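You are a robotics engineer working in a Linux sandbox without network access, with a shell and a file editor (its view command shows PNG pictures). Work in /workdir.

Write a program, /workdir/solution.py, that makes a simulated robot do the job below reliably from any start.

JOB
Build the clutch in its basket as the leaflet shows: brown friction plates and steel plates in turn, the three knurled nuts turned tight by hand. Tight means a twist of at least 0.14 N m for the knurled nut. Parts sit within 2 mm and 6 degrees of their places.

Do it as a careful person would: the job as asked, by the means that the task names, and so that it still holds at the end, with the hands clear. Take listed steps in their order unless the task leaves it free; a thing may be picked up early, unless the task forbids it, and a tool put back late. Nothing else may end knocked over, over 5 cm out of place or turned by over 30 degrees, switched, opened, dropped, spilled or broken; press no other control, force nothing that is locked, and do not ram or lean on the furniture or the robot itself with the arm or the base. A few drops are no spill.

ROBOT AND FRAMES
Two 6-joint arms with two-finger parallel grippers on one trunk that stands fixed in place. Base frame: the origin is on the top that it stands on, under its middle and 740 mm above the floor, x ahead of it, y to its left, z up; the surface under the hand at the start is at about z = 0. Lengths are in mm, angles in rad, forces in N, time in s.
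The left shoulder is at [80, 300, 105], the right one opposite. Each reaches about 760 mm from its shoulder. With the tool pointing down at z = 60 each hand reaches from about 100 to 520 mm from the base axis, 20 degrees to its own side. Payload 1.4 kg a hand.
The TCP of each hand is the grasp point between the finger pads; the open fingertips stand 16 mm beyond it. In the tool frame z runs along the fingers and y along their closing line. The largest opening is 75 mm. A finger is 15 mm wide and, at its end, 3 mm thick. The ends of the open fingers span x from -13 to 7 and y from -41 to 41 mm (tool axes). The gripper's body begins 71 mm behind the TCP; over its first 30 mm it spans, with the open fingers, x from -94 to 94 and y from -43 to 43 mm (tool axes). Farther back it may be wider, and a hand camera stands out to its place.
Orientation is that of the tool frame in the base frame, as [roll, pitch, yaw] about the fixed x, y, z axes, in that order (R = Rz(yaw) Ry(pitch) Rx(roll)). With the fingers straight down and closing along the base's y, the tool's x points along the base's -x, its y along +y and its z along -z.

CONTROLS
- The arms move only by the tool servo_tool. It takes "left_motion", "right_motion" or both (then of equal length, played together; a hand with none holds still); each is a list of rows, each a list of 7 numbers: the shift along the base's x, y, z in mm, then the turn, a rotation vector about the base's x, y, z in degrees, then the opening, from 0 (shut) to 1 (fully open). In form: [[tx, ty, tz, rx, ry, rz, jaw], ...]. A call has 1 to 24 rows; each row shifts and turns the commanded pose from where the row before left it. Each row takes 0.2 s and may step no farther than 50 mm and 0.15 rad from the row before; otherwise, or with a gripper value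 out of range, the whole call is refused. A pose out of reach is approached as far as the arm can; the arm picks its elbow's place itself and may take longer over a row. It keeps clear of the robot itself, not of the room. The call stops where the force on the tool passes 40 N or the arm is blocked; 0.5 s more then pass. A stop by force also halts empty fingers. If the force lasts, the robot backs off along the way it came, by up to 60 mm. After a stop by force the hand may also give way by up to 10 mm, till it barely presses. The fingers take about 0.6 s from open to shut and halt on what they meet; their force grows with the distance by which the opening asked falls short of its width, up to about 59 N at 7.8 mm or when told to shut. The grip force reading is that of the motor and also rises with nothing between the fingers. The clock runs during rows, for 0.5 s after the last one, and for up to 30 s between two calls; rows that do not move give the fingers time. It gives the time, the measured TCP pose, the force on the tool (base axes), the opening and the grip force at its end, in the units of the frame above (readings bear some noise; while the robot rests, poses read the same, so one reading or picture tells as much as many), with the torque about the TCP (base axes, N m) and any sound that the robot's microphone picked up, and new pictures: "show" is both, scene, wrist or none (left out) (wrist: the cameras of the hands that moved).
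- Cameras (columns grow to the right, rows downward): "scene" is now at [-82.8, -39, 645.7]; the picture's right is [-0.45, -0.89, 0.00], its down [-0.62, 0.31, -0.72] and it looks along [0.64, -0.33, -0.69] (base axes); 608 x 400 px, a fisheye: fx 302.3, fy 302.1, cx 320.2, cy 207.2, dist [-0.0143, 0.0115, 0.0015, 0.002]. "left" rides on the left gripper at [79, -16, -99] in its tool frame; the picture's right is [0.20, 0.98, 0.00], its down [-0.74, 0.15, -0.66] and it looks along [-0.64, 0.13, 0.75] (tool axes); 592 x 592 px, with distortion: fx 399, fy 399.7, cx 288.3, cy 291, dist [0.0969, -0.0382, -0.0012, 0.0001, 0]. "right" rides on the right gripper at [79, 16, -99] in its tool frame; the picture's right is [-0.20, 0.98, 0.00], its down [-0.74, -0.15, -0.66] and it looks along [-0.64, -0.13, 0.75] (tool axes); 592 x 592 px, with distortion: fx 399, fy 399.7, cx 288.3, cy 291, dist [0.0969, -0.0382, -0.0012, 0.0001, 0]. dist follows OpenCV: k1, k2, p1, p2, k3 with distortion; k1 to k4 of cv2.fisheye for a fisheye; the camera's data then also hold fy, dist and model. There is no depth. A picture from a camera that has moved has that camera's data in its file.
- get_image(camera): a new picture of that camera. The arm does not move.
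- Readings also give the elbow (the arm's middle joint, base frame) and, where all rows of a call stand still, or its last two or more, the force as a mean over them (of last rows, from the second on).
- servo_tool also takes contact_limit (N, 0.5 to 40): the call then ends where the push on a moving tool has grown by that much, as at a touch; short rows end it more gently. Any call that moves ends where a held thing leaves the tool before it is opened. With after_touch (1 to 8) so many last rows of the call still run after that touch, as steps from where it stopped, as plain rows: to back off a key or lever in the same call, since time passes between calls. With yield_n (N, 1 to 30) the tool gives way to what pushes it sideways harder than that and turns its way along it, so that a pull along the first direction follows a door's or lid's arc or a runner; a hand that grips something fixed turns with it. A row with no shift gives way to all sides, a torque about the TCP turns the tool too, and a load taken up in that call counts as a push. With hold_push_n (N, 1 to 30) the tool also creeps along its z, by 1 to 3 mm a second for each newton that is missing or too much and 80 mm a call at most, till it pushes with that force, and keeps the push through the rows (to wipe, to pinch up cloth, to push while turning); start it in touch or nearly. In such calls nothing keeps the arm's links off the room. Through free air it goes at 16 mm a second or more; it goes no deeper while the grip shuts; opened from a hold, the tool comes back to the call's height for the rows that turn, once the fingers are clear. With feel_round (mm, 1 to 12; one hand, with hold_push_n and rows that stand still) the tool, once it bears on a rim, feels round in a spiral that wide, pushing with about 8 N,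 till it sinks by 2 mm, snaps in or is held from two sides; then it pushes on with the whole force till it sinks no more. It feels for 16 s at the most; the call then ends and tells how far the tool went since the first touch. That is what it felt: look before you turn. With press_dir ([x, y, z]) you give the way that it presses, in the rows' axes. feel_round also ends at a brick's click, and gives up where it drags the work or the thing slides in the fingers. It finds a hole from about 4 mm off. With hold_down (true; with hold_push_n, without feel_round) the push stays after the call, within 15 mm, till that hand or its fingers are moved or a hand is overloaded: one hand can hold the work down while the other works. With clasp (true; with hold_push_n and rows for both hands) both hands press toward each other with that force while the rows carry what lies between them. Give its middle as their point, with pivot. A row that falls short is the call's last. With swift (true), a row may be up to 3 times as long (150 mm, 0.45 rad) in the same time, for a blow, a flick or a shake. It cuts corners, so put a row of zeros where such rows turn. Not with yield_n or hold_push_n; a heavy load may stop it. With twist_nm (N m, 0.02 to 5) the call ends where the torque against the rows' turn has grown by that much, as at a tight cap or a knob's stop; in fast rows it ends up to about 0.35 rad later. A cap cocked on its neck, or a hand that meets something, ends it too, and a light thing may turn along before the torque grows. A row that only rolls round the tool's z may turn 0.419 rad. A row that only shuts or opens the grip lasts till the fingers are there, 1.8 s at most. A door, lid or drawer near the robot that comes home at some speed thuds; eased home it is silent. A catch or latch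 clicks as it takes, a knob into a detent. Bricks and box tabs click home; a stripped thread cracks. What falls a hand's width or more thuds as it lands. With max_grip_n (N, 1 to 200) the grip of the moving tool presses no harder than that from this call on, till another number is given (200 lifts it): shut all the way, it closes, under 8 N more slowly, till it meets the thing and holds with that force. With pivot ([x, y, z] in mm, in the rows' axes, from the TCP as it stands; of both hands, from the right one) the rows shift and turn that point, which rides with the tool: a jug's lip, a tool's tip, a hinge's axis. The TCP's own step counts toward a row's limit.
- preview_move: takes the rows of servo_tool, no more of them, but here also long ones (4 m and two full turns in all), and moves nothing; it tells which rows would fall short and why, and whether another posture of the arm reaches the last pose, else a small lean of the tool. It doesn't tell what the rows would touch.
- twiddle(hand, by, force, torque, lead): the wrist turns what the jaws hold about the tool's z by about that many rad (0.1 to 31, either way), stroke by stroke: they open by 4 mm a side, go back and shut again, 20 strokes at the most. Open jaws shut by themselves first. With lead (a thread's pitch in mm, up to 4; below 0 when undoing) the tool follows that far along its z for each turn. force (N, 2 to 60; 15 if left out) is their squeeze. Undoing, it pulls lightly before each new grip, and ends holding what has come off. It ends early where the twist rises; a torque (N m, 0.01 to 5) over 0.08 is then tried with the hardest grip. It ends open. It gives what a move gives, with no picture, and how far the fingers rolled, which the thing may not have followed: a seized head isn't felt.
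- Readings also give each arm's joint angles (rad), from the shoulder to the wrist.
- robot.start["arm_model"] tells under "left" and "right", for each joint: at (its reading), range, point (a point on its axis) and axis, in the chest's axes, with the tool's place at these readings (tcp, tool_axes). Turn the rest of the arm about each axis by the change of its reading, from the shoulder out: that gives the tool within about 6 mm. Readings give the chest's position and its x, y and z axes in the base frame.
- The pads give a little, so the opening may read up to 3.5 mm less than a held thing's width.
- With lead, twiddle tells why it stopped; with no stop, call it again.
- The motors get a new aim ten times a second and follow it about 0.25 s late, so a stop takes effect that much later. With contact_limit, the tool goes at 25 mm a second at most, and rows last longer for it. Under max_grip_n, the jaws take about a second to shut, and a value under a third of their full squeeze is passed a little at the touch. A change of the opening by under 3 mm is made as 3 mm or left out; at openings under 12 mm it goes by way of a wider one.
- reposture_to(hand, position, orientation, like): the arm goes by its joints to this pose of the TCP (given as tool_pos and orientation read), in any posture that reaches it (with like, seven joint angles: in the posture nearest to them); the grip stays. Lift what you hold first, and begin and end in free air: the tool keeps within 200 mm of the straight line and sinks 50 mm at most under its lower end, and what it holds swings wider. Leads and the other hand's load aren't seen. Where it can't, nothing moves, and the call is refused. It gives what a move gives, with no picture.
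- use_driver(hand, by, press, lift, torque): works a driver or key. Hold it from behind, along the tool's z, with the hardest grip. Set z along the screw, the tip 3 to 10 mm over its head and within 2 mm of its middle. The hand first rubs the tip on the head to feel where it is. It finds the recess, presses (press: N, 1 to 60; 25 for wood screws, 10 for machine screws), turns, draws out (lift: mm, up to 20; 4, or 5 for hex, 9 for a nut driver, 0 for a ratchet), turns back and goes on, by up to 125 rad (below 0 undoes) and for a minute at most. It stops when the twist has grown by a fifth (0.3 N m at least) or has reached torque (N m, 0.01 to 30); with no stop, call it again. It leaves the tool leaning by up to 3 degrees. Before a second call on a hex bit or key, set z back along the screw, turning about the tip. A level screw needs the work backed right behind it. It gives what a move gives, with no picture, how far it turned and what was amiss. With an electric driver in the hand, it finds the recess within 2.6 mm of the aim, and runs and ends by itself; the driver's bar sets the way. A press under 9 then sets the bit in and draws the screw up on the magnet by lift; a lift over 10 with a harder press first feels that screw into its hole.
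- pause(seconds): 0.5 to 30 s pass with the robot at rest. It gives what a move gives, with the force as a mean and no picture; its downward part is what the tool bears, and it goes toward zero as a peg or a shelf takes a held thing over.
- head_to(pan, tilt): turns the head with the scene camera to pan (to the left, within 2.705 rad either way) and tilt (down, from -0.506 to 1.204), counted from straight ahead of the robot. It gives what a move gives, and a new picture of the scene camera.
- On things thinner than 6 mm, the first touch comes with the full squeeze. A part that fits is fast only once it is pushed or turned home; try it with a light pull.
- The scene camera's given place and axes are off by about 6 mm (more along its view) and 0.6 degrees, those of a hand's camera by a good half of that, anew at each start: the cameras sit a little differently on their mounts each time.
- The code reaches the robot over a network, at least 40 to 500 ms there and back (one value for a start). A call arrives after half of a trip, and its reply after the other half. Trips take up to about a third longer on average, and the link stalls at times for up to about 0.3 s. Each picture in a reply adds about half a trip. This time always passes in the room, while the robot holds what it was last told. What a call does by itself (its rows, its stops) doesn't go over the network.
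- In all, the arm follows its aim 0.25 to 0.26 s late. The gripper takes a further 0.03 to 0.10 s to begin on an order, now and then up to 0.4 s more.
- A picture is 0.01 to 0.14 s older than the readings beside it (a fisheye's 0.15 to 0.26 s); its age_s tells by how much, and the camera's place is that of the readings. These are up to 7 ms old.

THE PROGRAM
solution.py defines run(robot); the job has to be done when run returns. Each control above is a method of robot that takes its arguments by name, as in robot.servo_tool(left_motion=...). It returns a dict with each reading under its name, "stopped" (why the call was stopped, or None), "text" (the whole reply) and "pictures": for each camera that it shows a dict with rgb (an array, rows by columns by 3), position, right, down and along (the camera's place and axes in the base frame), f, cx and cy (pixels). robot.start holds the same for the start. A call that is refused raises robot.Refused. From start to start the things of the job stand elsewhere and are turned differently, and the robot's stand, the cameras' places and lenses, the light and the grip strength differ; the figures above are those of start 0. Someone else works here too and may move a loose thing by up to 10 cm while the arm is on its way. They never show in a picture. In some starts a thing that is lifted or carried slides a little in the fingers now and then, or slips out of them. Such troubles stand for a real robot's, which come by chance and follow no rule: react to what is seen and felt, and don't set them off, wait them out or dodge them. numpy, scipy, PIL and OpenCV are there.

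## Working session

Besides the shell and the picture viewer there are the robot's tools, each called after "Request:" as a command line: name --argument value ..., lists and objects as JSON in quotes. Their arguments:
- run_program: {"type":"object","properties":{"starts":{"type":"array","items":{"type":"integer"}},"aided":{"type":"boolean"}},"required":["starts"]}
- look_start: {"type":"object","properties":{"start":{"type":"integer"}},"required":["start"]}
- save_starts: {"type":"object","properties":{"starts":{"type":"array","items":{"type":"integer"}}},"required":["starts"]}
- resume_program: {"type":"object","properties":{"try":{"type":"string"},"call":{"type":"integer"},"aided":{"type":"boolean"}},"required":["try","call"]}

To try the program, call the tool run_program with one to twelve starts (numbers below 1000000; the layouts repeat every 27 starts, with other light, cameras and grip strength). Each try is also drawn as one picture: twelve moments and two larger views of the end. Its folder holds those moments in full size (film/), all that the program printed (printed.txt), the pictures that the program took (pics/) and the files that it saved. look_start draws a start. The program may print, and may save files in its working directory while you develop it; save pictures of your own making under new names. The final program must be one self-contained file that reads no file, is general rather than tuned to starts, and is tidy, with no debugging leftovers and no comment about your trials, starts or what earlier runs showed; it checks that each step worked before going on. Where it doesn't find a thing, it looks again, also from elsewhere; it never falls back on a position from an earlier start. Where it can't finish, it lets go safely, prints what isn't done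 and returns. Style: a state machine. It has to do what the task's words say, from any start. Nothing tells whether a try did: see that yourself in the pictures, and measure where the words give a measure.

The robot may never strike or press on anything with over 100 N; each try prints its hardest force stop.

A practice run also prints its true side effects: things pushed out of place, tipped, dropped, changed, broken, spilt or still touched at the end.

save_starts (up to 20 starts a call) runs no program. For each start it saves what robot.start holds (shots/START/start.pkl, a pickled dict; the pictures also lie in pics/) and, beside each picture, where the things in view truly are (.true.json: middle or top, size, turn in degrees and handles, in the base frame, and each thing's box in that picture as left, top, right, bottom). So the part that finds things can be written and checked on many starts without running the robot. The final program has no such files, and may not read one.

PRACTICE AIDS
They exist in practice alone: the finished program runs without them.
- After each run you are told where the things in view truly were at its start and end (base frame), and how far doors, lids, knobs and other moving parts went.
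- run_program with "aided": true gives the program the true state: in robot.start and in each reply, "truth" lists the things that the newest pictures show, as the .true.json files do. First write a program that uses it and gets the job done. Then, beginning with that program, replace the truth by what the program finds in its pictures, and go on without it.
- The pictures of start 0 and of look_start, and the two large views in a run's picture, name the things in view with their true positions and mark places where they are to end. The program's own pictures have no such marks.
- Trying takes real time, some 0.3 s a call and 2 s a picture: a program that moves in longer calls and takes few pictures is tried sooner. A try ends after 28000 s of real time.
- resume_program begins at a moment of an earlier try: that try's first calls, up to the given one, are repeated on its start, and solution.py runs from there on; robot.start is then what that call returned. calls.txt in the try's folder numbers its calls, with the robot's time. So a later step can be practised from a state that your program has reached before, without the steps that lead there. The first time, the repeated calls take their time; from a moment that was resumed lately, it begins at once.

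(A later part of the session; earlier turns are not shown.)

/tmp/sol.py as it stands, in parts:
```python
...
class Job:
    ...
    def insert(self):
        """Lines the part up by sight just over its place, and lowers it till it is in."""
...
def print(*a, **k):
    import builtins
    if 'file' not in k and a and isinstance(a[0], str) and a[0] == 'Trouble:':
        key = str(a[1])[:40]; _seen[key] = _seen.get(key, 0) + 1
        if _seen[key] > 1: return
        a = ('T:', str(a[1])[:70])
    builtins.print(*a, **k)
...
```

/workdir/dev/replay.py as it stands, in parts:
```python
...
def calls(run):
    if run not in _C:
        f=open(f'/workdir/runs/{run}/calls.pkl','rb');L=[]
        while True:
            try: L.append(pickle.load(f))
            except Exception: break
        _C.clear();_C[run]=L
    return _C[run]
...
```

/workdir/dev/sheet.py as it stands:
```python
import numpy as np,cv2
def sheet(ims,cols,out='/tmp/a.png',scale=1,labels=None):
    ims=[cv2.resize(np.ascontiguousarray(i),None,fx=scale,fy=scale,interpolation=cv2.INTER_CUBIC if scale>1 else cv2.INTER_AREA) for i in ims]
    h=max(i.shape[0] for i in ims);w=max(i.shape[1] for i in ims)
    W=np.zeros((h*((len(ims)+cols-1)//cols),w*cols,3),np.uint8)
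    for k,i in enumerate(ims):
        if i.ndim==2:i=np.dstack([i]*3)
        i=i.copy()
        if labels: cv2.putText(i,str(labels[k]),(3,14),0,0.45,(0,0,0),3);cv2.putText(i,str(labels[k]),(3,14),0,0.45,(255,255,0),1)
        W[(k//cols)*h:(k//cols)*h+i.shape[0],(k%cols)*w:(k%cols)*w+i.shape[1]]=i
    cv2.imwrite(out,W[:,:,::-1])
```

```bash
cd /workdir && cat src/f_find.py
```

```text
# ---------------------------------------------------------------- finding things

RING = Shape(3).circle(51, 0)
LYING = [rz(radians(a)) @ ry(pi / 2) for a in range(0, 360, 20)]
LEANING = [rz(radians(a)) @ ry(radians(t)) for t, step in ((25, 60), (48, 36), (70, 30), (115, 36))
           for a in range(0, 360, step)]
FOUND, CLEAR = 0.42, 0.62       # the scores at which a part's model counts as fitting, and as fitting beyond doubt


def on_bench(P, margin=0):
    return np.all((P[..., :2] > BENCH[0] + margin) & (P[..., :2] < BENCH[1] - margin), axis=-1)


def plan_grid(low, high, step, z):
    X, Y = np.meshgrid(np.arange(low[0], high[0], step), np.arange(low[1], high[1], step))
    return np.dstack([X, Y, 0 * X + z])


def tints(view, table_points=None):
    """Redness, blueness and brightness of each pixel as logarithms, counted from those of the table."""
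    if 'tints' not in view.cache:
        g = np.log(cv2.GaussianBlur(view.rgb.astype(np.float32), (0, 0), 0.7 if view.fisheye else 1.2) + 6)
        tint = np.dstack([g[..., 0] - g[..., 1], g[..., 2] - g[..., 1], g[..., 1]])
        if table_points is None:
            table_points = view.ground(pixel_grid(view, 10), 0)
            table_points = table_points[on_bench(table_points)]
            table_points = table_points[view.shows(table_points)]
        values = sample(tint, view.project(table_points)) if len(table_points) else tint[::8, ::8].reshape(-1, 3)
        values = values[(values[:, 2] > 3.9) & (np.abs(values[:, :2]).max(1) < 0.45)]
        table = [-0.1, -0.05, 4.8]
        if len(values) > 30:
            greenness = -values[:, 0] - values[:, 1]
            greenest = values[(greenness > np.percentile(greenness, 50)) & (values[:, 0] < np.percentile(values[:, 0], 60))]
            table = np.median(greenest if len(greenest) else values, 0)
        view.cache['tints'] = tint - np.float32(table)
    return view.cache['tints']


def coloured(tint, colour):
    red, blue, bright = np.moveaxis(tint, -1, 0)
    if colour == 'red':
        return (red > 0.45) & (red + 2 * blue > 0.35)
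    if colour == 'yellow':
        return (blue < -0.38) & (red < -0.8 * blue - 0.12) & (red > 0.02)
    if colour == 'brown':
        return (red > 0.33) & (red > -0.9 * blue) & (red + 2 * blue < 0.35)
    if colour == 'cream':
        return (red > 0.07) & (red < 0.33) & (blue < -0.03) & (blue > -0.45) & (bright > 0.15)
    if colour == 'blue':
        return (blue > 0.25) & (red < -0.2)
    if colour == 'table':
        return (np.abs(red + blue) < 0.06) & (np.abs(red) < 0.11) & (np.abs(bright) < 0.7)
    metal = (red + blue > 0.07) & (blue > -0.04) & (red > 0.02) & (red < 0.3) & (blue < 0.35)
    return metal | (bright < -1.25) if colour == 'metal' else metal & (bright < 0.25)


def find_fixture(view):
    """The fixture's pose in the base frame, from a picture of the scene camera."""
    step, half = 6, 70
    grid = plan_grid((-400, -950), (1050, 950), step, 10)
    uv = view.project(grid)
    ahead = plan_grid((80, -400), (500, 400), 10, 0).reshape(-1, 3)
    tint = sample(tints(view, ahead[view.framed(view.project(ahead))]), uv)
    picture = np.float32(np.dstack([coloured(tint, 'cream'), coloured(tint, 'blue')]) & view.framed(uv)[..., None])
    guesses = []
    for yaw in radians(np.arange(0, 360, 5)):
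        P = plan_grid([-half * step] * 2, [half * step + 1] * 2, step, 0) @ rz(yaw)
        x, y = P[..., 0], np.abs(P[..., 1])
        rack = np.maximum(np.abs(x - 135) - 22, np.abs(y - 240) - 150)
        stand = np.min([norm(P[..., :2] - at, axis=-1) for at in STANDS], axis=0)
        cream = 1.0 * ((rack < 0) | (stand < 24)) - 0.8 * (((rack > 5) & (rack < 30)) | ((stand > 30) & (stand < 42)))
        square = np.maximum(np.abs(x), y)
        blue = 3.0 * (square < 70) - 1.5 * ((square > 80) & (square < 110))
        _, score, _, (i, j) = cv2.minMaxLoc(cv2.matchTemplate(picture, np.float32(np.dstack([cream, blue])), cv2.TM_CCORR))
        guesses.append((score, pose(rz(yaw), grid[j + half, i + half] * [1, 1, 0])))
    fits = [view.fit(Fixture(), T, spread(15, 6, 0.7, 4), sigmas=(5, 4, 3, 2, 1.5, 1, 0.7))
            for _, T in sorted(guesses, key=lambda g: -g[0])[:2]]
    return max(fits, key=lambda f: f.score)


def find_leaflet(view):
    guesses = [pose(None, (222, y, 0)) for y in range(-120, 141, 12)]
    fits = [view.fit(LEAFLET, T, spread(15, 1, 0.5, 3), sigmas=(4, 2, 1)) for T in guesses]

    def contrast(fit):
        """Paper inside the outline, something darker outside."""
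        heights = np.linspace(0.1, 0.9, 9)
        sides = [np.c_[134 * heights, 0 * heights + y, 265 * heights] for y in (-204, 204, -219, 219)]
        bright = [sample(tints(view), view.project(apply(fit.T, P)))[:, 2] for P in sides]
        return np.clip(np.r_[bright[0] - bright[2], bright[1] - bright[3]], -0.3, 0.3).mean()

    return max(fits, key=lambda f: f.score + 2 * contrast(f))


def agreement(view, shape, T, but=None):
    """How well the picture's edges run along the shape's."""
    P, D = view.edges(shape, T, but)
    if len(P) < 8:
        return 0.0
    uv, n = view.trace(apply(T, P), D @ T[:3, :3].T)
    return (sample(view.grain(), uv) * np.c_[n[:, 0] ** 2 - n[:, 1] ** 2, 2 * n[:, 0] * n[:, 1]]).sum(1).mean()


def share(view, colour, P, but=None):
    """The share of the points P, as far as they show, that have a colour."""
    P = P[view.shows(P, but)] if len(P) else P
    return coloured(sample(tints(view), view.project(P)), colour).mean() if len(P) else 0.0


def hoop(T, radius):
    a = np.linspace(0, 2 * pi, 61)[1:]
    return apply(T, np.c_[radius * cos(a), radius * sin(a), 0 * a])


def pixel_grid(view, step):
    return plan_grid((step / 2, step / 2), view.rgb.shape[1::-1], step, 0)[..., :2].reshape(-1, 2)


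def ring_places(view, z):
    """Where circles of a plate's size show at about the height z."""
    step = 2.0
    corners = view.ground(pixel_grid(view, 24), z)
    corners = corners[on_bench(corners) & (norm(corners - view.eye, axis=1) < SIGHT)]
    if len(corners) < 4:
        return []
    grid = plan_grid(corners.min(0) - 50, corners.max(0) + 50, step, z)
    uv = view.project(grid)
    flat = sample(cv2.GaussianBlur(view.soft, (0, 0), 1.2), uv)
    gx, gy = cv2.Sobel(flat, -1, 1, 0) / 8, cv2.Sobel(flat, -1, 0, 1) / 8
    xx, yy, xy = (gx * gx).sum(2), (gy * gy).sum(2), (gx * gy).sum(2)
    m = np.sqrt(xx + yy) + 1e-6
    weight = np.float32(view.framed(uv)) / ((m + 6) * m)
    X, Y = np.meshgrid(*[np.arange(-58, 59, step)] * 2)
    r = np.hypot(X, Y) + 1e-6
    band = np.exp(-0.5 * ((r - 51) / 1.6) ** 2)
    kernels = np.float32([X * X - Y * Y, 2 * X * Y] / r ** 2 * band / band.sum())
    match = sum(cv2.filter2D(image * weight, -1, kernel, borderType=cv2.BORDER_CONSTANT)
                for image, kernel in zip((xx - yy, 2 * xy), kernels))
    brown = np.float32(coloured(sample(tints(view), uv), 'brown') & view.framed(uv))
    lining = np.float32(np.abs(r - 44.7) < 5.5)
    match += 0.5 * cv2.filter2D(brown, -1, (lining - 0.5 * (r < 58) * (1 - lining)) / lining.sum(), borderType=cv2.BORDER_CONSTANT)
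    peaks = (match == cv2.dilate(match, np.ones((13, 13)))) & (match > 0.1)
    return list(grid[peaks][np.argsort(-match[peaks])][:10])


def fringe(view, kind, T, but):
    """Points just outside a part's outline, but for those that others of its kind stand behind."""
    skin = apply(T, kind.shape.skin(2))
    hull = view.project(skin)
    hull = hull[ConvexHull(hull).vertices]
    along = np.r_[0, np.cumsum(norm(np.roll(hull, -1, 0) - hull, axis=1))]
    uv = np.c_[[np.interp(np.linspace(0, along[-1], 60), along, np.r_[c, c[0]]) for c in hull.T]].T
    uv += unit(uv - uv.mean(0)) * (2.5 + view.scale(T[:3, 3]))
    rays = view.rays(uv)
    for owner, shape, other in view.solids:
        if shape is kind.shape and owner is not but and len(rays):
            rays = rays[~view.behind(shape, other, view.eye + 1000 * rays)]
    return view.eye + rays * norm(T[:3, 3] - view.eye)


def buried(kind, T):
    """Whether a small part would lie inside a rack, and not upright in its row of holes."""
    x, y, z = np.abs(apply(T, kind.shape.skin(2)) - (135, 0, 0)).T
    return np.mean((x < 20) & (np.abs(y - 240) < 148) & (z < 10)) > 0.15 and (abs(T[0, 3] - 135) > 5 or tilt(T) % 170 > 10)


def rating(view, kind, fit, but=None):
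    """The fit with its score cut down where the picture lacks the part's colour.

    Dark metal has faint edges on the table; it gains where its colour ends at its outline.
    """
    if fit.count < (80 if kind in PLATES else 30) or (kind in SMALL and buried(kind, fit.T)):
        return Fit(fit.T)
    score = fit.score
    if kind in PLATES:
        if but is None and abs(unit(view.eye - fit.T[:3, 3]) @ fit.T[:3, 2]) < 0.25:
            return Fit(fit.T)
        face = hoop(lifted(fit.T, -4 if kind is PRESSURE else kind.half), 45)
        brown = share(view, 'brown', face, but)
        colour = brown / 0.4 if kind is FRICTION else 1.3 - 2 * brown - 1.5 * share(view, 'table', face, but)
    else:
        skin, round_it = apply(fit.T, kind.shape.skin(2) * [0.85, 0.85, 0.9]), fringe(view, kind, fit.T, but)
        colour = share(view, kind.colour, skin, but) / 0.5
        if kind.colour in ('red', 'yellow'):
            colour = min(colour / 1.5, 1) - 0.7 * share(view, kind.colour, round_it, but)
        else:
            score += 0.25 * max(share(view, 'metal', skin, but) - share(view, 'metal', round_it, but) - 0.45, 0)
    return Fit(fit.T, score * np.clip(colour, 0, 1), fit.count, fit.info)


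def plate_at(view, p, but=None):
    """The plate whose rim shows near the point p: its kind and its fit."""
    leans = [np.eye(3)] + [rot(rz(a) @ [0.2, 0, 0]) for a in np.arange(4) * pi / 2]
    rims = []
    for R in leans:
        rims.append(view.fit(RING, pose(R, p), spread(6, 8, 8, 1), sigmas=(5, 3, 2, 1), but=but))
        if rims[0].score > 0.6 or rims[0].count < 25:
            break
    rim = max(rims, key=lambda f: f.score)
    if rim.score < 0.3 or rim.count < 25:
        return None, Fit(rim.T)
    if share(view, 'brown', hoop(rim.T, 45), but) > 0.25:
        kinds = [FRICTION]
    else:
        kinds = [PRESSURE, STEEL] if share(view, 'metal', hoop(rim.T, 30), but) > 0.6 else [STEEL, PRESSURE]
    found = []
    for kind in kinds:
        middle = pose(None, (0, 0, 4 if kind is PRESSURE else -kind.half))
        levels = [rim.T, pose(None, rim.T[:3, 3])] + ([rim.T @ pose(None, (0, 0, 6))] if kind is PRESSURE else [])
        turns = np.arange(0, kind.fold, 6 if kind is PRESSURE else 4)
        poses = sorted((T @ middle @ pose(rz(radians(a))) for T in levels for a in turns),
                       key=lambda T: -agreement(view, kind.shape, T, but))
        found += [(kind, rating(view, kind, view.fit(kind.shape, T, spread(5, 8, 6, 5), but=but), but)) for T in poses[:2]]
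        if found[-1][1].score > 0.55:
            break
    return max(found, key=lambda f: f[1].score)


def blobs(view, colour):
    """Patches of a colour, of about a small part's size, that no known thing accounts for: middle pixel and mask."""
    mask = coloured(tints(view), colour)
    v, u = np.nonzero(mask[::2, ::2])
    if not len(u):
        return []
    ground = view.ground(2 * np.c_[u, v], 2)
    free = on_bench(ground, 25) & (norm(ground - view.eye, axis=1) < SIGHT)
    plain = colour in ('grey', 'metal')
    dark = tints(view)[2 * v, 2 * u, 2] < -0.7
    for owner, shape, T in view.solids:
        # A small part may lie on the fixture or on a plate; there only a clear colour tells it from them.
        bears = isinstance(owner, Fixture) or (isinstance(owner, Part) and owner.kind in PLATES)
        if not bears or (plain and shape not in (STAND, RACK)):
            test = free & ~dark if shape in (FRICTION.shape, STEEL.shape) else free
            free[np.flatnonzero(test)[view.behind(shape, T, ground[test], 2.0)]] = False
    keep = np.zeros(mask[::2, ::2].shape, np.uint8)
    keep[v[free], u[free]] = 1
    mask = np.uint8(mask) & np.kron(keep, np.ones((2, 2), np.uint8))[:mask.shape[0], :mask.shape[1]]
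    mask = cv2.morphologyEx(cv2.morphologyEx(mask, cv2.MORPH_CLOSE, np.ones((3, 3))), cv2.MORPH_OPEN, np.ones((5, 5)))
    count, labels, stats, middles = cv2.connectedComponentsWithStats(mask)
    found = []
    for k in range(1, count):
        area = stats[k, cv2.CC_STAT_AREA] / view.scale(view.ground(middles[k], 10)) ** 2
        if (110 if plain else 70) < area < 1500 and view.framed(middles[k], 12):
            found.append((middles[k], labels == k))
    return found


def silhouette(view, kind, T):
    image = np.zeros(view.rgb.shape[:2], np.uint8)
    outline = cv2.convexHull(np.float32(view.project(apply(T, kind.shape.skin(2)))))
    return cv2.fillConvexPoly(image, np.int32(16 * outline), 1, shift=4) > 0


def resting(kind, R, level):
    """The height of the middle of a part that lies on a level with the turn R."""
    return level - (kind.shape.skin(2) @ R[2]).min()


def seal_contrast(view, T):
    """How much darker than its races the bearing's seal shows."""
    face = T @ pose(None, (0, 0, 5 * np.sign(apply(inv(T), view.eye)[2])))
    outer, seal, inner = (np.median(sample(tints(view), view.project(hoop(face, r)))[:, 2]) for r in (11.8, 9, 6.1))
    return min(outer, inner) - seal


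def leaning(T, slack=6):
    """Whether a part neither stands nor lies level."""
    return slack < tilt(T) % 90 < 90 - slack


def levels(view, kind, pixel, floor):
    """The heights that a small part could stand on where a pixel shows it; floor has points on all that could bear it."""
    for x, y, z in POCKETS.get(kind, ()):
        if norm(np.cross((x, y, z + kind.half) - view.eye, view.rays(pixel))) < 5:
            return [z]
    found, floor = [], floor[norm(np.cross(floor - view.eye, view.rays(pixel)), axis=1) < 25]
    for level in np.arange(0.0, 100, 2):
        below = floor[np.abs(floor[:, :2] - view.ground(pixel, level + kind.half)[:2]).max(1) < 5, 2]
        top = below.max() if len(below) else 0.0
        if (abs(top - level) <= 1 or level == 0) and all(abs(min(top, level + 1) - z) > 1.5 for z in found):
            found.append(top if level else 0.0)
    return sorted(found)[:4]


def small_part_at(view, kinds, pixel, mask, floor):
    """The small part that a patch shows: its kind and its fit. It stands, it lies, or it leans on something."""
    def guess(kind, R, level):
        return pose(R, view.ground(pixel, resting(kind, R, level)))

    def rated(kind, fit):
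        fit = rating(view, kind, fit)
        fit.score *= min(1.0, 0.35 + (silhouette(view, kind, fit.T) & mask).sum() / mask.sum() / 1.3)
        if kind is BEARING:
            fit.score *= np.clip(seal_contrast(view, fit.T) / 0.35, 0, 1)
        propped = norm(floor[floor[:, 2] > 4] - fit.T[:3, 3], axis=1).min() < np.hypot(kind.radius, kind.half) + 3
        fit.score -= 0.03 * (tilt(fit.T) % 174 > 6) + leaning(fit.T) * (0.07 * (kind.colour == 'grey') + 0.1 * (not propped))
        return kind, fit

    def tried(kind, turns, heights, cov, count):
        turns = [R for R in turns if R[2, 2] > -0.1 or not kind.either_way]
        slid = [view.slide(kind.shape, guess(kind, R, z), reach, level=True) for R, z in product(turns, heights)]
        return [rated(kind, view.fit(kind.shape, fit.T, cov, sigmas=(4, 3, 2.5, 1.5, 1, 0.7)))
                for fit in sorted(slid, key=lambda f: -f.score)[:count]]

    reach, found = int(9 * view.scale(view.ground(pixel, 10))) + 2, []
    heights = {kind: levels(view, kind, pixel, floor) for kind in kinds}
    for kind in kinds:
        found += tried(kind, [np.eye(3), rx(pi)], heights[kind], spread(5, 0.15, 0.7, 1), 8)
    for kind in kinds if max(fit.score for _, fit in found) < CLEAR else []:
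        found += tried(kind, LYING, heights[kind], spread(5, 0.15, 0.7, 15), 6) if kind is not RETAINER else []
        found += tried(kind, LEANING, heights[kind][:1], spread(5, 2, 15, 15), 5)
    return max(found, key=lambda f: f[1].score)
```

```bash
cd /workdir; cat dev/logproxy.py; ls runs | tail -15
```

```text
# ======== dev only
import pickle as _pk, time as _tm, os as _os
class Proxy:
    def __init__(s, robot):
        s._r = robot; s.start = robot.start; s.Refused = robot.Refused; s.n = 0; s._f = open('calls.pkl', 'wb'); s.last = robot.start
        _pk.dump(('start', {}, robot.start), s._f)
    def __getattr__(s, name):
        f = getattr(s._r, name)
        def call(**kw):
            s.n += 1
            try: r = f(**kw)
            except s._r.Refused as e:
                _pk.dump((name, kw, str(e)), s._f); s._f.flush(); raise
            q = dict(r)
            if q.get('pictures'): q['pictures'] = {k: {**v, 'rgb': cv2.imencode('.png', v['rgb'])[1]} for k, v in q['pictures'].items()}
            _pk.dump((name, kw, q), s._f); s._f.flush(); s.last = r
            if name not in ('servo_tool', 'head_to'): log('   CALL', name, kw, text(r))
            return r
        return call
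np.set_printoptions(precision=2, suppress=True, linewidth=170)
def draw(view, shape, T, img=None, scale=2, col=(0, 255, 0), but=None):
    if img is None: img = cv2.resize(view.rgb, None, fx=scale, fy=scale, interpolation=cv2.INTER_CUBIC)
    P, _ = view.edges(shape, T, but)
    if len(P):
        for u in (view.project(apply(T, P)) + .5) * scale - .5: cv2.circle(img, (int(u[0] * 16), int(u[1] * 16)), 12, col, -1, cv2.LINE_AA, 4)
    return img
018_start4
018_start7
018_start9
019_start100
019_start104
019_start109
019_start85
019_start88
019_start89
019_start90
019_start92
019_start93
019_start95
019_start96
019_start97
```

```bash
cd /workdir && for r in 90 92 100 104 85 88 93 95 96 97 109 89; do echo "-- $r"; grep -a -B3 -A2 "== tighten" runs/019_start$r/log.txt | grep -a "stroke" | cut -c1-150; done | head -120
```

```text
-- 90
#402 t830 c180    stroke [93.64 18.    0.08] deg 89 True tw -0.05 [0.9 1.3 1.2] [-5.0 3.2 -0.2|-3.9 3.9 -147.0]
#407 t841 c181    stroke [93.26 44.    0.22] deg 23 True tw -0.04 [1.2 1.2 0.4] [0.4 -2.6 1.7|-1.3 0.7 -40.7]
#468 t979 c184    stroke [93.78 18.    0.08] deg 124 True tw -0.07 [-0.4 -0.6  0.4] [-4.3 2.7 0.5|-2.9 2.2 -107.4]
#473 t989 c184    stroke [93.67 44.    0.22] deg 19 True tw 0.06 [-0.3  0.3 -1. ] [0.6 -2.5 1.4|-1.7 0.6 -44.9]
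#591 t1231 c198    stroke [93.51 18.    0.08] deg 82 True tw 0.00 [-2.5 -1.   0.6] [-5.2 3.1 1.3|-4.2 3.4 -153.1]
#596 t1240 c199    stroke [93.15 44.    0.22] deg 16 True tw -0.01 [-0.4  0.3  0.3] [-0.5 -1.2 -0.2|-1.1 0.8 -47.9]
-- 92
#414 t822 c167    stroke [93.65 18.    0.08] deg 14 True tw 0.01 [1.2 2.5 2.6] [-5.4 -5.1 -1.0|-6.7 -4.4 133.1]
#419 t831 c167    stroke [92.76 44.    0.22] deg 25 True tw 0.01 [-0.1  1.4  0.3] [1.2 -3.5 -1.3|1.9 1.3 -38.4]
#479 t964 c170    stroke [93.65 18.    0.08] deg 99 True tw -0.07 [-0.1  1.4  0.6] [-6.4 -0.0 1.9|6.7 5.1 -134.9]
#484 t976 c170    stroke [93.51 44.    0.22] deg 31 True tw -0.01 [0.4 0.3 0.9] [1.6 -3.5 -0.5|1.1 1.2 -32.6]
#559 t1137 c175    stroke [93.78 18.    0.08] deg 155 True tw -0.04 [-0.7  0.2 -0.5] [-1.9 2.5 1.1|2.9 1.5 -52.3]
#564 t1150 c175    stroke [92.96 44.    0.22] deg 50 True tw -0.01 [0.1 1.5 0.1] [-0.1 -1.8 -0.7|0.3 0.6 -12.1]
-- 100
#594 t1286 c238    stroke [93.64 18.    0.08] deg 98 True tw -0.05 [2.5 0.9 1.8] [-0.7 0.7 1.9|4.3 3.6 -121.1]
#599 t1297 c238    stroke [93.6  44.    0.22] deg 31 True tw 0.03 [0.1 0.6 1.1] [-0.3 -1.6 0.1|0.7 1.1 -32.3]
#683 t1483 c244    stroke [93.65 18.    0.08] deg 28 True tw -0.07 [ 1.5 -0.2  0.6] [-0.8 -0.8 0.9|-5.9 -5.9 164.3]
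#688 t1494 c245    stroke [93.42 44.    0.22] deg 23 True tw 0.02 [-0.7 -0.1  0.5] [-0.4 -2.1 -0.2|0.8 1.3 -40.4]
#780 t1690 c250    stroke [93.8  18.    0.08] deg 17 True tw -0.12 [3.6 1.2 1.5] [-1.2 -2.1 0.9|-6.3 -4.4 152.5]
#785 t1704 c251    stroke [93.58 44.    0.22] deg 60 False tw 0.25 [-9.5 -0.1 -0.6] [-0.7 -0.4 1.2|0.3 0.1 -2.1]
-- 104
#389 t854 c176    stroke [93.63 18.    0.08] deg 111 True tw -0.06 [0.8 1.5 1.1] [4.2 -1.5 -1.5|5.2 -0.0 -124.1]
#394 t866 c176    stroke [93.19 44.    0.22] deg 30 True tw -0.01 [0.8 0.5 1.2] [-1.1 1.7 0.2|2.0 -0.1 -34.6]
#463 t1035 c180    stroke [93.33 18.    0.08] deg 18 True tw -0.13 [1.4 2.4 1.7] [2.9 2.0 -4.1|-6.4 -1.0 136.5]
#468 t1044 c180    stroke [93.02 44.    0.22] deg 21 True tw -0.00 [ 0.9 -0.5 -0.4] [-0.9 -0.0 -1.1|1.9 0.6 -43.2]
#528 t1193 c184    stroke [93.32 18.    0.08] deg 87 True tw -0.04 [1.  1.3 1.1] [4.6 -2.5 -1.1|5.6 -0.2 -149.8]
#533 t1203 c184    stroke [93.25 44.    0.22] deg 16 True tw -0.00 [-0.1  0.2  0.6] [-1.1 0.7 -1.3|1.7 0.2 -47.9]
-- 85
#409 t859 c193    stroke [92.8  18.    0.08] deg 157 True tw -0.07 [-2.4 -0.4 -0.4] [1.0 -1.0 -0.8|1.9 -1.1 -55.9]
#414 t873 c193    stroke [93.25 44.    0.22] deg 44 True tw 0.01 [3.5 2.  2.5] [-1.1 -1.5 -0.2|0.4 -0.0 -19.5]
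#480 t1026 c197    stroke [93.22 18.    0.08] deg 55 True tw -0.11 [2.5 0.7 2.1] [0.8 -2.5 -2.9|5.9 -2.3 -167.3]
#485 t1037 c198    stroke [93.52 44.    0.22] deg 27 True tw 0.05 [-0.6  0.7  0.6] [-0.6 0.0 0.9|1.4 -0.5 -36.9]
#590 t1284 c210    stroke [93.37 18.    0.08] deg 147 True tw -0.07 [-2.4 -0.2  0.4] [0.3 -0.7 0.0|2.4 -2.6 -84.1]
#595 t1296 c210    stroke [93.12 44.    0.22] deg 34 True tw -0.13 [-1.  -0.6  0.6] [-0.6 -0.3 -0.3|0.8 -0.5 -28.8]
-- 88
#395 t982 c224    stroke [93.48 18.    0.08] deg 20 True tw -0.07 [2.5 1.1 0.7] [5.0 3.6 -2.4|-2.8 0.6 156.1]
#400 t996 c225    stroke [93.2  44.    0.22] deg 31 True tw -0.04 [0.5 0.3 0.2] [-0.9 0.6 0.8|0.4 0.0 -32.8]
#481 t1182 c230    stroke [93.75 18.    0.08] deg 95 True tw -0.06 [3.1 0.6 1.8] [4.9 -3.0 -0.4|2.3 -0.4 -142.1]
#486 t1194 c230    stroke [93.37 44.    0.22] deg 22 True tw -0.02 [0.9 1.2 0.6] [-0.6 1.0 0.8|0.3 -0.1 -42.0]
#559 t1372 c235    stroke [94.   18.    0.08] deg 197 True tw -0.08 [-3.7 -0.4  1.1] [0.5 -0.2 0.0|-0.0 -0.5 -13.9]
#564 t1384 c235    stroke [93.39 44.    0.22] deg 20 True tw 0.01 [1.5 0.  1.2] [-0.6 1.6 -0.2|0.3 -0.4 -44.2]
-- 93
#430 t1006 c233    stroke [93.53 18.    0.08] deg 7 True tw -0.01 [-0.3  0.2  0.9] [0.6 2.2 -0.1|1.8 -2.2 142.8]
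#435 t1015 c234    stroke [92.8  44.    0.22] deg 19 True tw -0.03 [-0.3 -0.7 -0.3] [-0.7 0.3 1.3|-0.4 0.2 -44.7]
#502 t1175 c237    stroke [93.9  18.    0.08] deg 11 True tw -0.07 [1.5 1.3 1.4] [1.0 1.9 0.6|2.1 -2.2 146.7]
#507 t1184 c237    stroke [92.93 44.    0.22] deg 17 True tw -0.05 [0.8 0.6 0.7] [-1.0 -0.3 0.9|-0.4 0.5 -46.7]
#572 t1342 c244    stroke [93.61 18.    0.08] deg 100 True tw -0.01 [1.1 1.  1.1] [1.5 1.2 -0.9|-1.2 1.8 -135.1]
#577 t1352 c244    stroke [93.46 44.    0.22] deg 18 True tw -0.08 [-0.6 -0.2  1.1] [-0.6 -0.6 -0.8|-0.8 0.5 -46.0]
-- 95
#469 t1109 c205    stroke [93.17 18.    0.08] deg 65 True tw 0.01 [-0.5  1.   0. ] [-2.4 3.6 -2.4|-5.2 0.6 -104.5]
#474 t1122 c205    stroke [92.92 44.    0.22] deg 42 True tw -0.03 [2.  0.6 1.3] [-2.2 -0.5 0.5|-0.9 0.4 -20.0]
#544 t1300 c208    stroke [93.56 18.    0.08] deg 120 True tw -0.03 [-0.4 -0.2  0.2] [-0.7 3.6 -3.7|-5.0 0.6 -96.2]
#549 t1316 c209    stroke [93.45 44.    0.22] deg 54 True tw -0.04 [5.5 1.8 2.7] [-0.6 -1.0 0.4|-0.6 0.1 -9.1]
#646 t1544 c215    stroke [93.45 18.    0.08] deg 10 True tw -0.04 [-1.1  0.   0.3] [-2.7 3.9 -0.1|9.0 -0.4 163.4]
#651 t1555 c215    stroke [93.44 44.    0.22] deg 24 True tw 0.01 [1.2 0.  0.8] [-1.0 -1.2 0.6|-2.1 -0.1 -39.8]
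-- 96
#400 t917 c237    stroke [93.07 18.    0.08] deg 168 True tw -0.03 [-3.3 -0.3  0.4] [1.0 0.2 0.1|1.8 0.3 -43.8]
#405 t931 c237    stroke [93.16 44.    0.22] deg 55 True tw -0.01 [1.3 1.3 1. ] [-1.1 -1.5 0.5|-0.1 0.3 -7.6]
#484 t1108 c242    stroke [93.54 18.    0.08] deg 168 True tw -0.11 [-4.1 -0.1 -0.2] [1.5 -0.9 0.1|1.4 -0.2 -42.0]
#489 t1123 c243    stroke [93.78 44.    0.22] deg 56 True tw -0.01 [1.9 0.7 1.6] [-0.4 -1.4 0.5|-0.3 -0.3 -7.1]
#585 t1339 c250    stroke [93.05 18.    0.08] deg 15 True tw -0.11 [ 0.2 -0.1  0.8] [2.3 -1.7 -1.2|-5.6 -0.9 133.3]
#590 t1351 c251    stroke [93.32 44.    0.22] deg 45 True tw 0.02 [1.9 1.7 1.7] [-0.1 -1.7 0.5|0.5 -0.1 -18.5]
-- 97
#416 t952 c194    stroke [93.42 18.    0.08] deg 94 True tw -0.03 [2.  0.6 2.1] [-2.3 0.3 -0.2|4.6 0.2 -124.9]
#421 t965 c195    stroke [93.03 44.    0.22] deg 25 True tw -0.06 [2.2 0.8 1.9] [-1.0 -1.4 1.0|1.3 0.1 -39.2]
#500 t1149 c199    stroke [93.74 18.    0.08] deg 17 True tw 0.01 [6.6 4.2 2.9] [-2.0 -0.1 -0.7|-4.6 -0.9 153.7]
#505 t1159 c200    stroke [93.43 44.    0.22] deg 14 True tw -0.03 [0.1 0.7 0.6] [-0.2 -1.8 -0.3|1.3 0.1 -49.5]
#603 t1381 c207    stroke [93.67 18.    0.08] deg 60 True tw -0.08 [1.6 0.4 0.6] [-4.8 -4.5 0.5|5.5 1.1 -161.9]
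#608 t1392 c208    stroke [93.12 44.    0.22] deg 27 True tw -0.07 [2.2 1.4 1.7] [-0.9 -0.8 0.2|1.5 -0.2 -36.7]
-- 109
#448 t1015 c248    stroke [93.47 18.    0.08] deg 86 True tw -0.06 [0.7 1.2 0.9] [-4.1 4.2 -4.4|-10.2 -3.7 -150.8]
#453 t1025 c248    stroke [93.36 44.    0.22] deg 17 True tw 0.05 [ 0.2 -0.3  0.5] [-0.1 -0.7 3.2|-2.8 -1.6 -46.8]
#516 t1170 c251    stroke [93.91 18.    0.08] deg 114 True tw -0.03 [-1.1 -1.1 -1.5] [-3.0 3.5 -4.8|-7.6 -3.8 -119.4]
#521 t1182 c252    stroke [93.51 44.    0.22] deg 25 True tw -0.05 [0.5 1.8 1. ] [0.3 -1.4 2.1|-2.4 -1.9 -38.5]
#581 t1329 c255    stroke [93.5  18.    0.08] deg 103 True tw -0.08 [0.  0.7 0.9] [-3.5 4.2 -4.4|-8.8 -3.0 -130.8]
#586 t1340 c255    stroke [93.53 44.    0.22] deg 29 True tw 0.01 [-0.5  0.1  0.2] [-0.1 -1.0 1.6|-1.9 -1.2 -35.3]
-- 89
#442 t1136 c256    stroke [93.26 18.    0.08] deg 39 True tw -0.07 [0.6 1.9 2. ] [4.1 0.1 -1.0|-4.6 -4.0 175.1]
#447 t1150 c256    stroke [92.64 44.    0.22] deg 54 True tw 0.01 [2.2 0.6 0.7] [-0.4 0.2 0.3|-0.1 0.3 -7.6]
#509 t1311 c259    stroke [93.51 18.    0.08] deg 109 True tw -0.06 [0.6 1.3 0.9] [4.3 0.6 -0.3|2.9 2.7 -126.1]
#514 t1326 c260    stroke [93.55 44.    0.22] deg 46 True tw 0.04 [0.6 0.5 1.2] [0.0 -1.4 0.5|0.3 0.2 -18.1]
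#576 t1485 c263    stroke [93.65 18.    0.08] deg 110 True tw -0.06 [-2.  -1.1  0.4] [3.6 -1.3 0.8|2.3 2.8 -123.0]
#581 t1499 c263    stroke [93.45 44.    0.22] deg 50 True tw 0.04 [-0.2  0.1  0.6] [0.4 -1.5 1.0|0.3 0.5 -13.9]
```

```bash
cd /workdir && python - <<'E'
import sys; sys.path.insert(0,'dev')
from replay import *
c=calls('019_start90')
for i in range(len(c)-22,len(c)):
    nm,kw,r=c[i]
    if 'twist_nm' in kw:
        print(i,kw['twist_nm'],len(kw['right_motion']),r['stopped'], r['right_moment']); 
        last=r
print(last['text'])
print([t for t in (last['truth'] if 'truth' in last else []) if 'nut' in t['name']])
E
```

```text
578 0.08 14 None [-0.06, -0.15, 0.1]
582 0.08 14 None [-0.05, 0.08, 0.11]
586 0.08 14 None [-0.11, 0.1, 0.11]
590 0.08 14 stopped in row 6 (right hand): the torque grew by the amount asked; the commanded pose is now the measured one [-0.04, -0.07, 0.0]
595 0.22400000000000003 22 stopped in row 7 (right hand): the torque grew by the amount asked; the commanded pose is now the measured one [0.03, -0.13, -0.01]
clock: 1238.8
left_tool_pos: [25.4, 564.7, 191.4]
left_orientation: [-3.138, 0.143, -1.442]
left_ft_force: [0.3, -0.2, -0.3]
left_moment: [0.01, -0.02, -0.03]
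left_width: 25.4
left_grip_force: 0.1
left_joint angles: [-1.702, 0.049, 0.0, 1.494, 1.456, 1.567, -0.002]
left_elbow: [56.0, 333.0, 368.9]
right_tool_pos: [278.9, -120.8, 114.6]
right_orientation: [3.131, 0.032, -0.679]
right_ft_force: [-0.4, 0.3, 0.3]
right_moment: [0.03, -0.13, -0.01]
right_width: 18.7
right_grip_force: 43.5
right_joint angles: [0.824, 0.031, 0.0, 1.829, 1.293, 1.541, -1.639]
right_elbow: [78.9, -279.0, 369.0]
right joints allow a turn about the tool's z of: [3.84, -0.349]
chest position: [-0.0, -0.0, 104.8]
chest axes: [[1.0, 0.0, 0.0], [0.0, 1.0, 0.0], [0.0, 0.0, 1.0]]
head pan, tilt: [-0.192, 0.695]
stopped in row 7 (right hand): the torque grew by the amount asked; the commanded pose is now the measured one
[]
```

```bash
cd /workdir && grep -a "nut_height\|stroke" runs/019_start90/log.txt | cut -c1-170 | head -50; cat dev/m_nut.py | head -40
```

```text
#365 t733 c180    nut_height 98.6 -> 99.2 0.69 (26.5,-0.0,106.2 t1 y0) TRUE none turn 0.0
#369 t744 c180    stroke [99.2  18.    0.08] deg 226 False tw 0.06 [5.8 1.6 3.5] [0.6 0.6 -1.4|-0.1 -0.2 -0.8]
#373 t755 c180    stroke [98.58 18.    0.08] deg 226 False tw -0.03 [-1.7 -0.4  0.6] [-0.8 0.9 -1.3|-0.1 -0.5 -0.3]
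#377 t766 c180    stroke [97.95 18.    0.08] deg 226 False tw 0.08 [5.2 2.5 2.2] [-1.0 1.9 -0.5|-0.4 -0.5 -0.0]
#381 t776 c180    stroke [97.32 18.    0.08] deg 227 False tw 0.10 [ 2.3  0.7 -0.5] [-0.0 -0.2 0.1|-0.1 -0.2 -0.0]
#385 t786 c180    stroke [96.69 18.    0.08] deg 226 False tw 0.07 [5.6 3.3 2.6] [-0.4 0.9 0.3|0.0 -0.2 -0.3]
#386 t787 c180    nut_height 96.1 -> 95.5 0.65 (26.5,0.0,102.5 t1 y0) TRUE none turn -0.2
#390 t798 c180    stroke [95.52 18.    0.08] deg 227 False tw 0.03 [6.2 2.9 2.5] [-0.4 1.3 -0.4|0.1 -0.0 -0.2]
#394 t809 c180    stroke [94.89 18.    0.08] deg 226 False tw 0.06 [3.3 1.9 2.9] [0.1 0.6 -0.3|0.1 -0.4 -0.3]
#398 t821 c180    stroke [94.26 18.    0.08] deg 226 False tw 0.11 [3.7 0.9 1.8] [-0.3 0.6 -0.0|-0.1 -0.1 -0.3]
#402 t830 c180    stroke [93.64 18.    0.08] deg 89 True tw -0.05 [0.9 1.3 1.2] [-5.0 3.2 -0.2|-3.9 3.9 -147.0]
#403 t831 c181    nut_height 93.4 -> 93.3 0.60 (26.6,-0.2,100.3 t1 y-0) TRUE none turn -0.4
#407 t841 c181    stroke [93.26 44.    0.22] deg 23 True tw -0.04 [1.2 1.2 0.4] [0.4 -2.6 1.7|-1.3 0.7 -40.7]
#431 t879 c183    nut_height 98.7 -> 99.2 0.67 (-12.9,23.1,106.2 t1 y-1) TRUE none turn -0.7
#435 t890 c183    stroke [99.21 18.    0.08] deg 225 False tw 0.10 [-3.  -2.4 -0.4] [0.5 0.1 0.0|-0.1 -0.4 -0.6]
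#439 t901 c183    stroke [98.58 18.    0.08] deg 226 False tw 0.06 [5.6 4.1 4. ] [-0.6 1.0 -0.6|-0.1 -0.2 0.2]
#443 t911 c183    stroke [97.96 18.    0.08] deg 226 False tw 0.06 [4.5 2.8 3. ] [-0.5 0.1 -0.3|-0.5 -0.3 -0.1]
#447 t922 c183    stroke [97.33 18.    0.08] deg 226 False tw 0.11 [-2.1 -2.2  0.3] [0.3 0.1 0.7|-0.2 -0.1 -0.1]
#451 t933 c183    stroke [96.7  18.    0.08] deg 225 False tw 0.06 [0.8 0.6 0.4] [0.0 0.3 0.6|-0.4 -0.3 -0.2]
#452 t934 c184    nut_height 96.1 -> 95.7 0.66 (-12.9,23.1,102.7 t1 y-1) TRUE none turn -0.6
#456 t945 c184    stroke [95.66 18.    0.08] deg 226 False tw 0.09 [4.7 3.8 2.3] [-1.1 0.6 0.3|-0.2 -0.3 -0.0]
#460 t957 c184    stroke [95.03 18.    0.08] deg 225 False tw 0.07 [4.2 2.5 0.6] [-0.2 -0.7 0.5|-0.5 -0.6 -0.3]
#464 t968 c184    stroke [94.4  18.    0.08] deg 226 False tw 0.10 [-3.  -1.7 -0.9] [-0.1 0.0 -0.7|-0.4 -0.4 0.0]
#468 t979 c184    stroke [93.78 18.    0.08] deg 124 True tw -0.07 [-0.4 -0.6  0.4] [-4.3 2.7 0.5|-2.9 2.2 -107.4]
#469 t980 c184    nut_height 93.4 -> 93.7 0.64 (-13.0,23.0,100.7 t1 y-1) TRUE none turn -0.6
#473 t989 c184    stroke [93.67 44.    0.22] deg 19 True tw 0.06 [-0.3  0.3 -1. ] [0.6 -2.5 1.4|-1.7 0.6 -44.9]
#554 t1131 c198    nut_height 98.1 -> 99.0 0.65 (-13.7,-22.6,106.0 t0 y-1) TRUE none turn -1.4
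#558 t1143 c198    stroke [98.98 18.    0.08] deg 223 False tw 0.08 [0.7 0.5 0.3] [0.4 1.5 -1.7|-0.2 -0.2 -0.3]
#562 t1154 c198    stroke [98.36 18.    0.08] deg 224 False tw 0.03 [3.7 1.3 2.1] [-0.2 0.2 -0.5|-0.4 -0.2 -0.4]
#566 t1165 c198    stroke [97.74 18.    0.08] deg 224 False tw 0.04 [0.6 0.3 0.4] [0.1 -0.1 -0.6|-0.3 -0.0 -0.5]
#570 t1176 c198    stroke [97.11 18.    0.08] deg 224 False tw 0.04 [4.  2.2 1.8] [-0.3 0.4 -0.1|-0.2 -0.0 -0.1]
#574 t1187 c198    stroke [96.49 18.    0.08] deg 224 False tw 0.10 [-1.9 -0.6 -0.4] [-0.2 0.1 0.4|-0.3 -0.0 -0.1]
#575 t1188 c198    nut_height 95.9 -> 95.4 0.63 (-13.7,-22.6,102.4 t0 y-1) TRUE none turn -1.3
#579 t1199 c198    stroke [95.38 18.    0.08] deg 224 False tw 0.10 [-0.3 -0.4 -0.1] [-0.1 0.6 -0.0|0.2 0.1 -0.3]
#583 t1210 c198    stroke [94.76 18.    0.08] deg 224 False tw 0.11 [5.2 1.3 2.4] [0.0 0.7 0.9|0.1 0.0 -0.3]
#587 t1222 c198    stroke [94.14 18.    0.08] deg 224 False tw 0.10 [5.3 2.7 2.3] [-0.5 0.9 -0.1|0.0 -0.1 -0.1]
#591 t1231 c198    stroke [93.51 18.    0.08] deg 82 True tw 0.00 [-2.5 -1.   0.6] [-5.2 3.1 1.3|-4.2 3.4 -153.1]
#592 t1232 c199    nut_height 93.3 -> 93.1 0.58 (-13.8,-22.5,100.1 t1 y-1) TRUE none turn -1.4
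#596 t1240 c199    stroke [93.15 44.    0.22] deg 16 True tw -0.01 [-0.4  0.3  0.3] [-0.5 -1.2 -0.2|-1.1 0.8 -47.9]
def run(robot):
    robot = _L['robot'] = Proxy(robot); _L['keep'] = True
    job = restore('/workdir/runs/014_start13/snap/0165_tighten.pkl'); w, arm, part, step = job.world, job.arm, job.part, job.todo[0]
    _L['K'] = inv(pose(None, (290, -150, 0)))
    try: nut(job, w, arm, part, step)
    except Exception: log(_tb.format_exc()); print(_tb.format_exc()[-400:])
def nut(job, w, arm, part, step):
    def rep(tag, r, goal):
        log(tag, r['stopped'], 'err', gs(gap(goal, arm.tool())), 'tw %.2f' % arm.twist, 'F', arm.force, 'w%.1f' % arm.width, 'g', r['right_grip_force'], 'q6 %.2f' % arm.q[5], r.get('sound', ''), [k for k in r if not k.startswith(('left', 'right', 'chest', 'truth', 'text', 'head', 'clock', 'pictures', 'stopped'))])
    at = pose(None, (*step.at[:2], 0))
    def turned(T, a): return at @ pose(rz(-a), (0, 0, -a / 2 / pi)) @ inv(at) @ T
    def arc(T, da):
        out = []
        for k in range(1, 60):
            q = arm.solve(turned(T, k * da), 0.05)
            if q is None: break
            out.append(q)
        return out
    T = arm.tool(arm.angles(arm.aim)); path = arc(T, 0.12)
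    r = arm.play(path, 0, twist_nm=0.2); rep('first', r, turned(T, .12 * len(path)))
    arm.grip(36); w.load = None
    z = part.p[2] - .5
    def tool(roll, z): return arm.facing((*step.at[:2], z + 7 - 8 + 16), 0, roll)
    def see():
        nonlocal z
        v = w.look(arm); f = v.fit(NUT.shape, pose(None, (*step.at[:2], z)), spread(.3, 2, .5, 1), but=part); z = f.T[2, 3]; part.T = f.T
        log('see', '%.2f' % f.score, ps(f.T), true_of(part))
    rolls = [a for a in range(-120, 121, 4) if arm.solve(tool(a, z), .06) is not None]; log(rolls)
    hi, lo = max(rolls), min(rolls)
    job.rise(arm, 10); arm.follow([arm.solve(tool(lo, z + 6), -.01), arm.solve(tool(lo, z))]); see()
    tight = 0
    for k in range(24):
        n = int(radians(hi - lo) / .3) + 1
        r = arm.play([arm.solve(tool(a, z)) for a in np.linspace(lo, hi, n + 1)[1:]] if k == 0 or not cut else [arm.solve(tool(a, z)) for a in np.linspace(cur, hi, n + 1)[1:]], swift=True); rep('back', r, tool(hi, z))
        if k % 3 == 2 or tight: see()
        r = arm.grip(0, max_grip_n=12 if not tight else 12 + 6 * tight); rep('shut', r, tool(hi, z))
        if tight: ang = np.linspace(hi, hi - 40, 21)[1:]
        else: ang = np.linspace(hi, lo, n + 1)[1:]
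        r = arm.play([arm.solve(tool(a, z - (hi - a) / 360)) for a in ang], 0, swift=not tight, twist_nm=0.1 if not tight else .1 + .1 * tight); cut = True
        cur = hi - np.degrees(-gap(tool(hi, z), arm.tool())[5]) % 360 if r['stopped'] else ang[-1]
```

```bash
cd /workdir && python - <<'E'
import sys; sys.path.insert(0,'dev')
from replay import *
c=calls('019_start90')
for i in (365,386,403,469,592):
    nm,kw,r=c[i]
    t=r.get('truth'); t=t['things'] if isinstance(t,dict) else t
    print(i,len(t),[x['name'] for x in t])
E
tail -c 1500 runs/019_start90/printed.txt; ls runs/019_start90
```

```text
365 16 ['friction plate', 'steel clutch plate', 'friction plate', 'steel clutch plate', 'friction plate', 'steel clutch plate', 'friction plate', 'pressure plate', 'release bearing', 'lifter pin', 'clutch spring', 'spring retainer', 'clutch spring', 'spring retainer', 'clutch spring', 'spring retainer']
386 16 ['friction plate', 'steel clutch plate', 'friction plate', 'steel clutch plate', 'friction plate', 'steel clutch plate', 'friction plate', 'pressure plate', 'release bearing', 'lifter pin', 'clutch spring', 'spring retainer', 'clutch spring', 'spring retainer', 'clutch spring', 'spring retainer']
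403 16 ['friction plate', 'steel clutch plate', 'friction plate', 'steel clutch plate', 'friction plate', 'steel clutch plate', 'friction plate', 'pressure plate', 'release bearing', 'lifter pin', 'clutch spring', 'spring retainer', 'clutch spring', 'spring retainer', 'clutch spring', 'spring retainer']
469 16 ['friction plate', 'steel clutch plate', 'friction plate', 'steel clutch plate', 'friction plate', 'steel clutch plate', 'friction plate', 'pressure plate', 'release bearing', 'lifter pin', 'clutch spring', 'spring retainer', 'clutch spring', 'spring retainer', 'clutch spring', 'spring retainer']
592 16 ['friction plate', 'steel clutch plate', 'friction plate', 'steel clutch plate', 'friction plate', 'steel clutch plate', 'friction plate', 'pressure plate', 'release bearing', 'lifter pin', 'clutch spring', 'spring retainer', 'clutch spring', 'spring retainer', 'clutch spring', 'spring retainer']
calls 598 cpu 199 MB 155 todo 0 troubles []
calls.pkl
calls.txt
film
film.png
log.txt
pics
printed.txt
snap
solution.py
```

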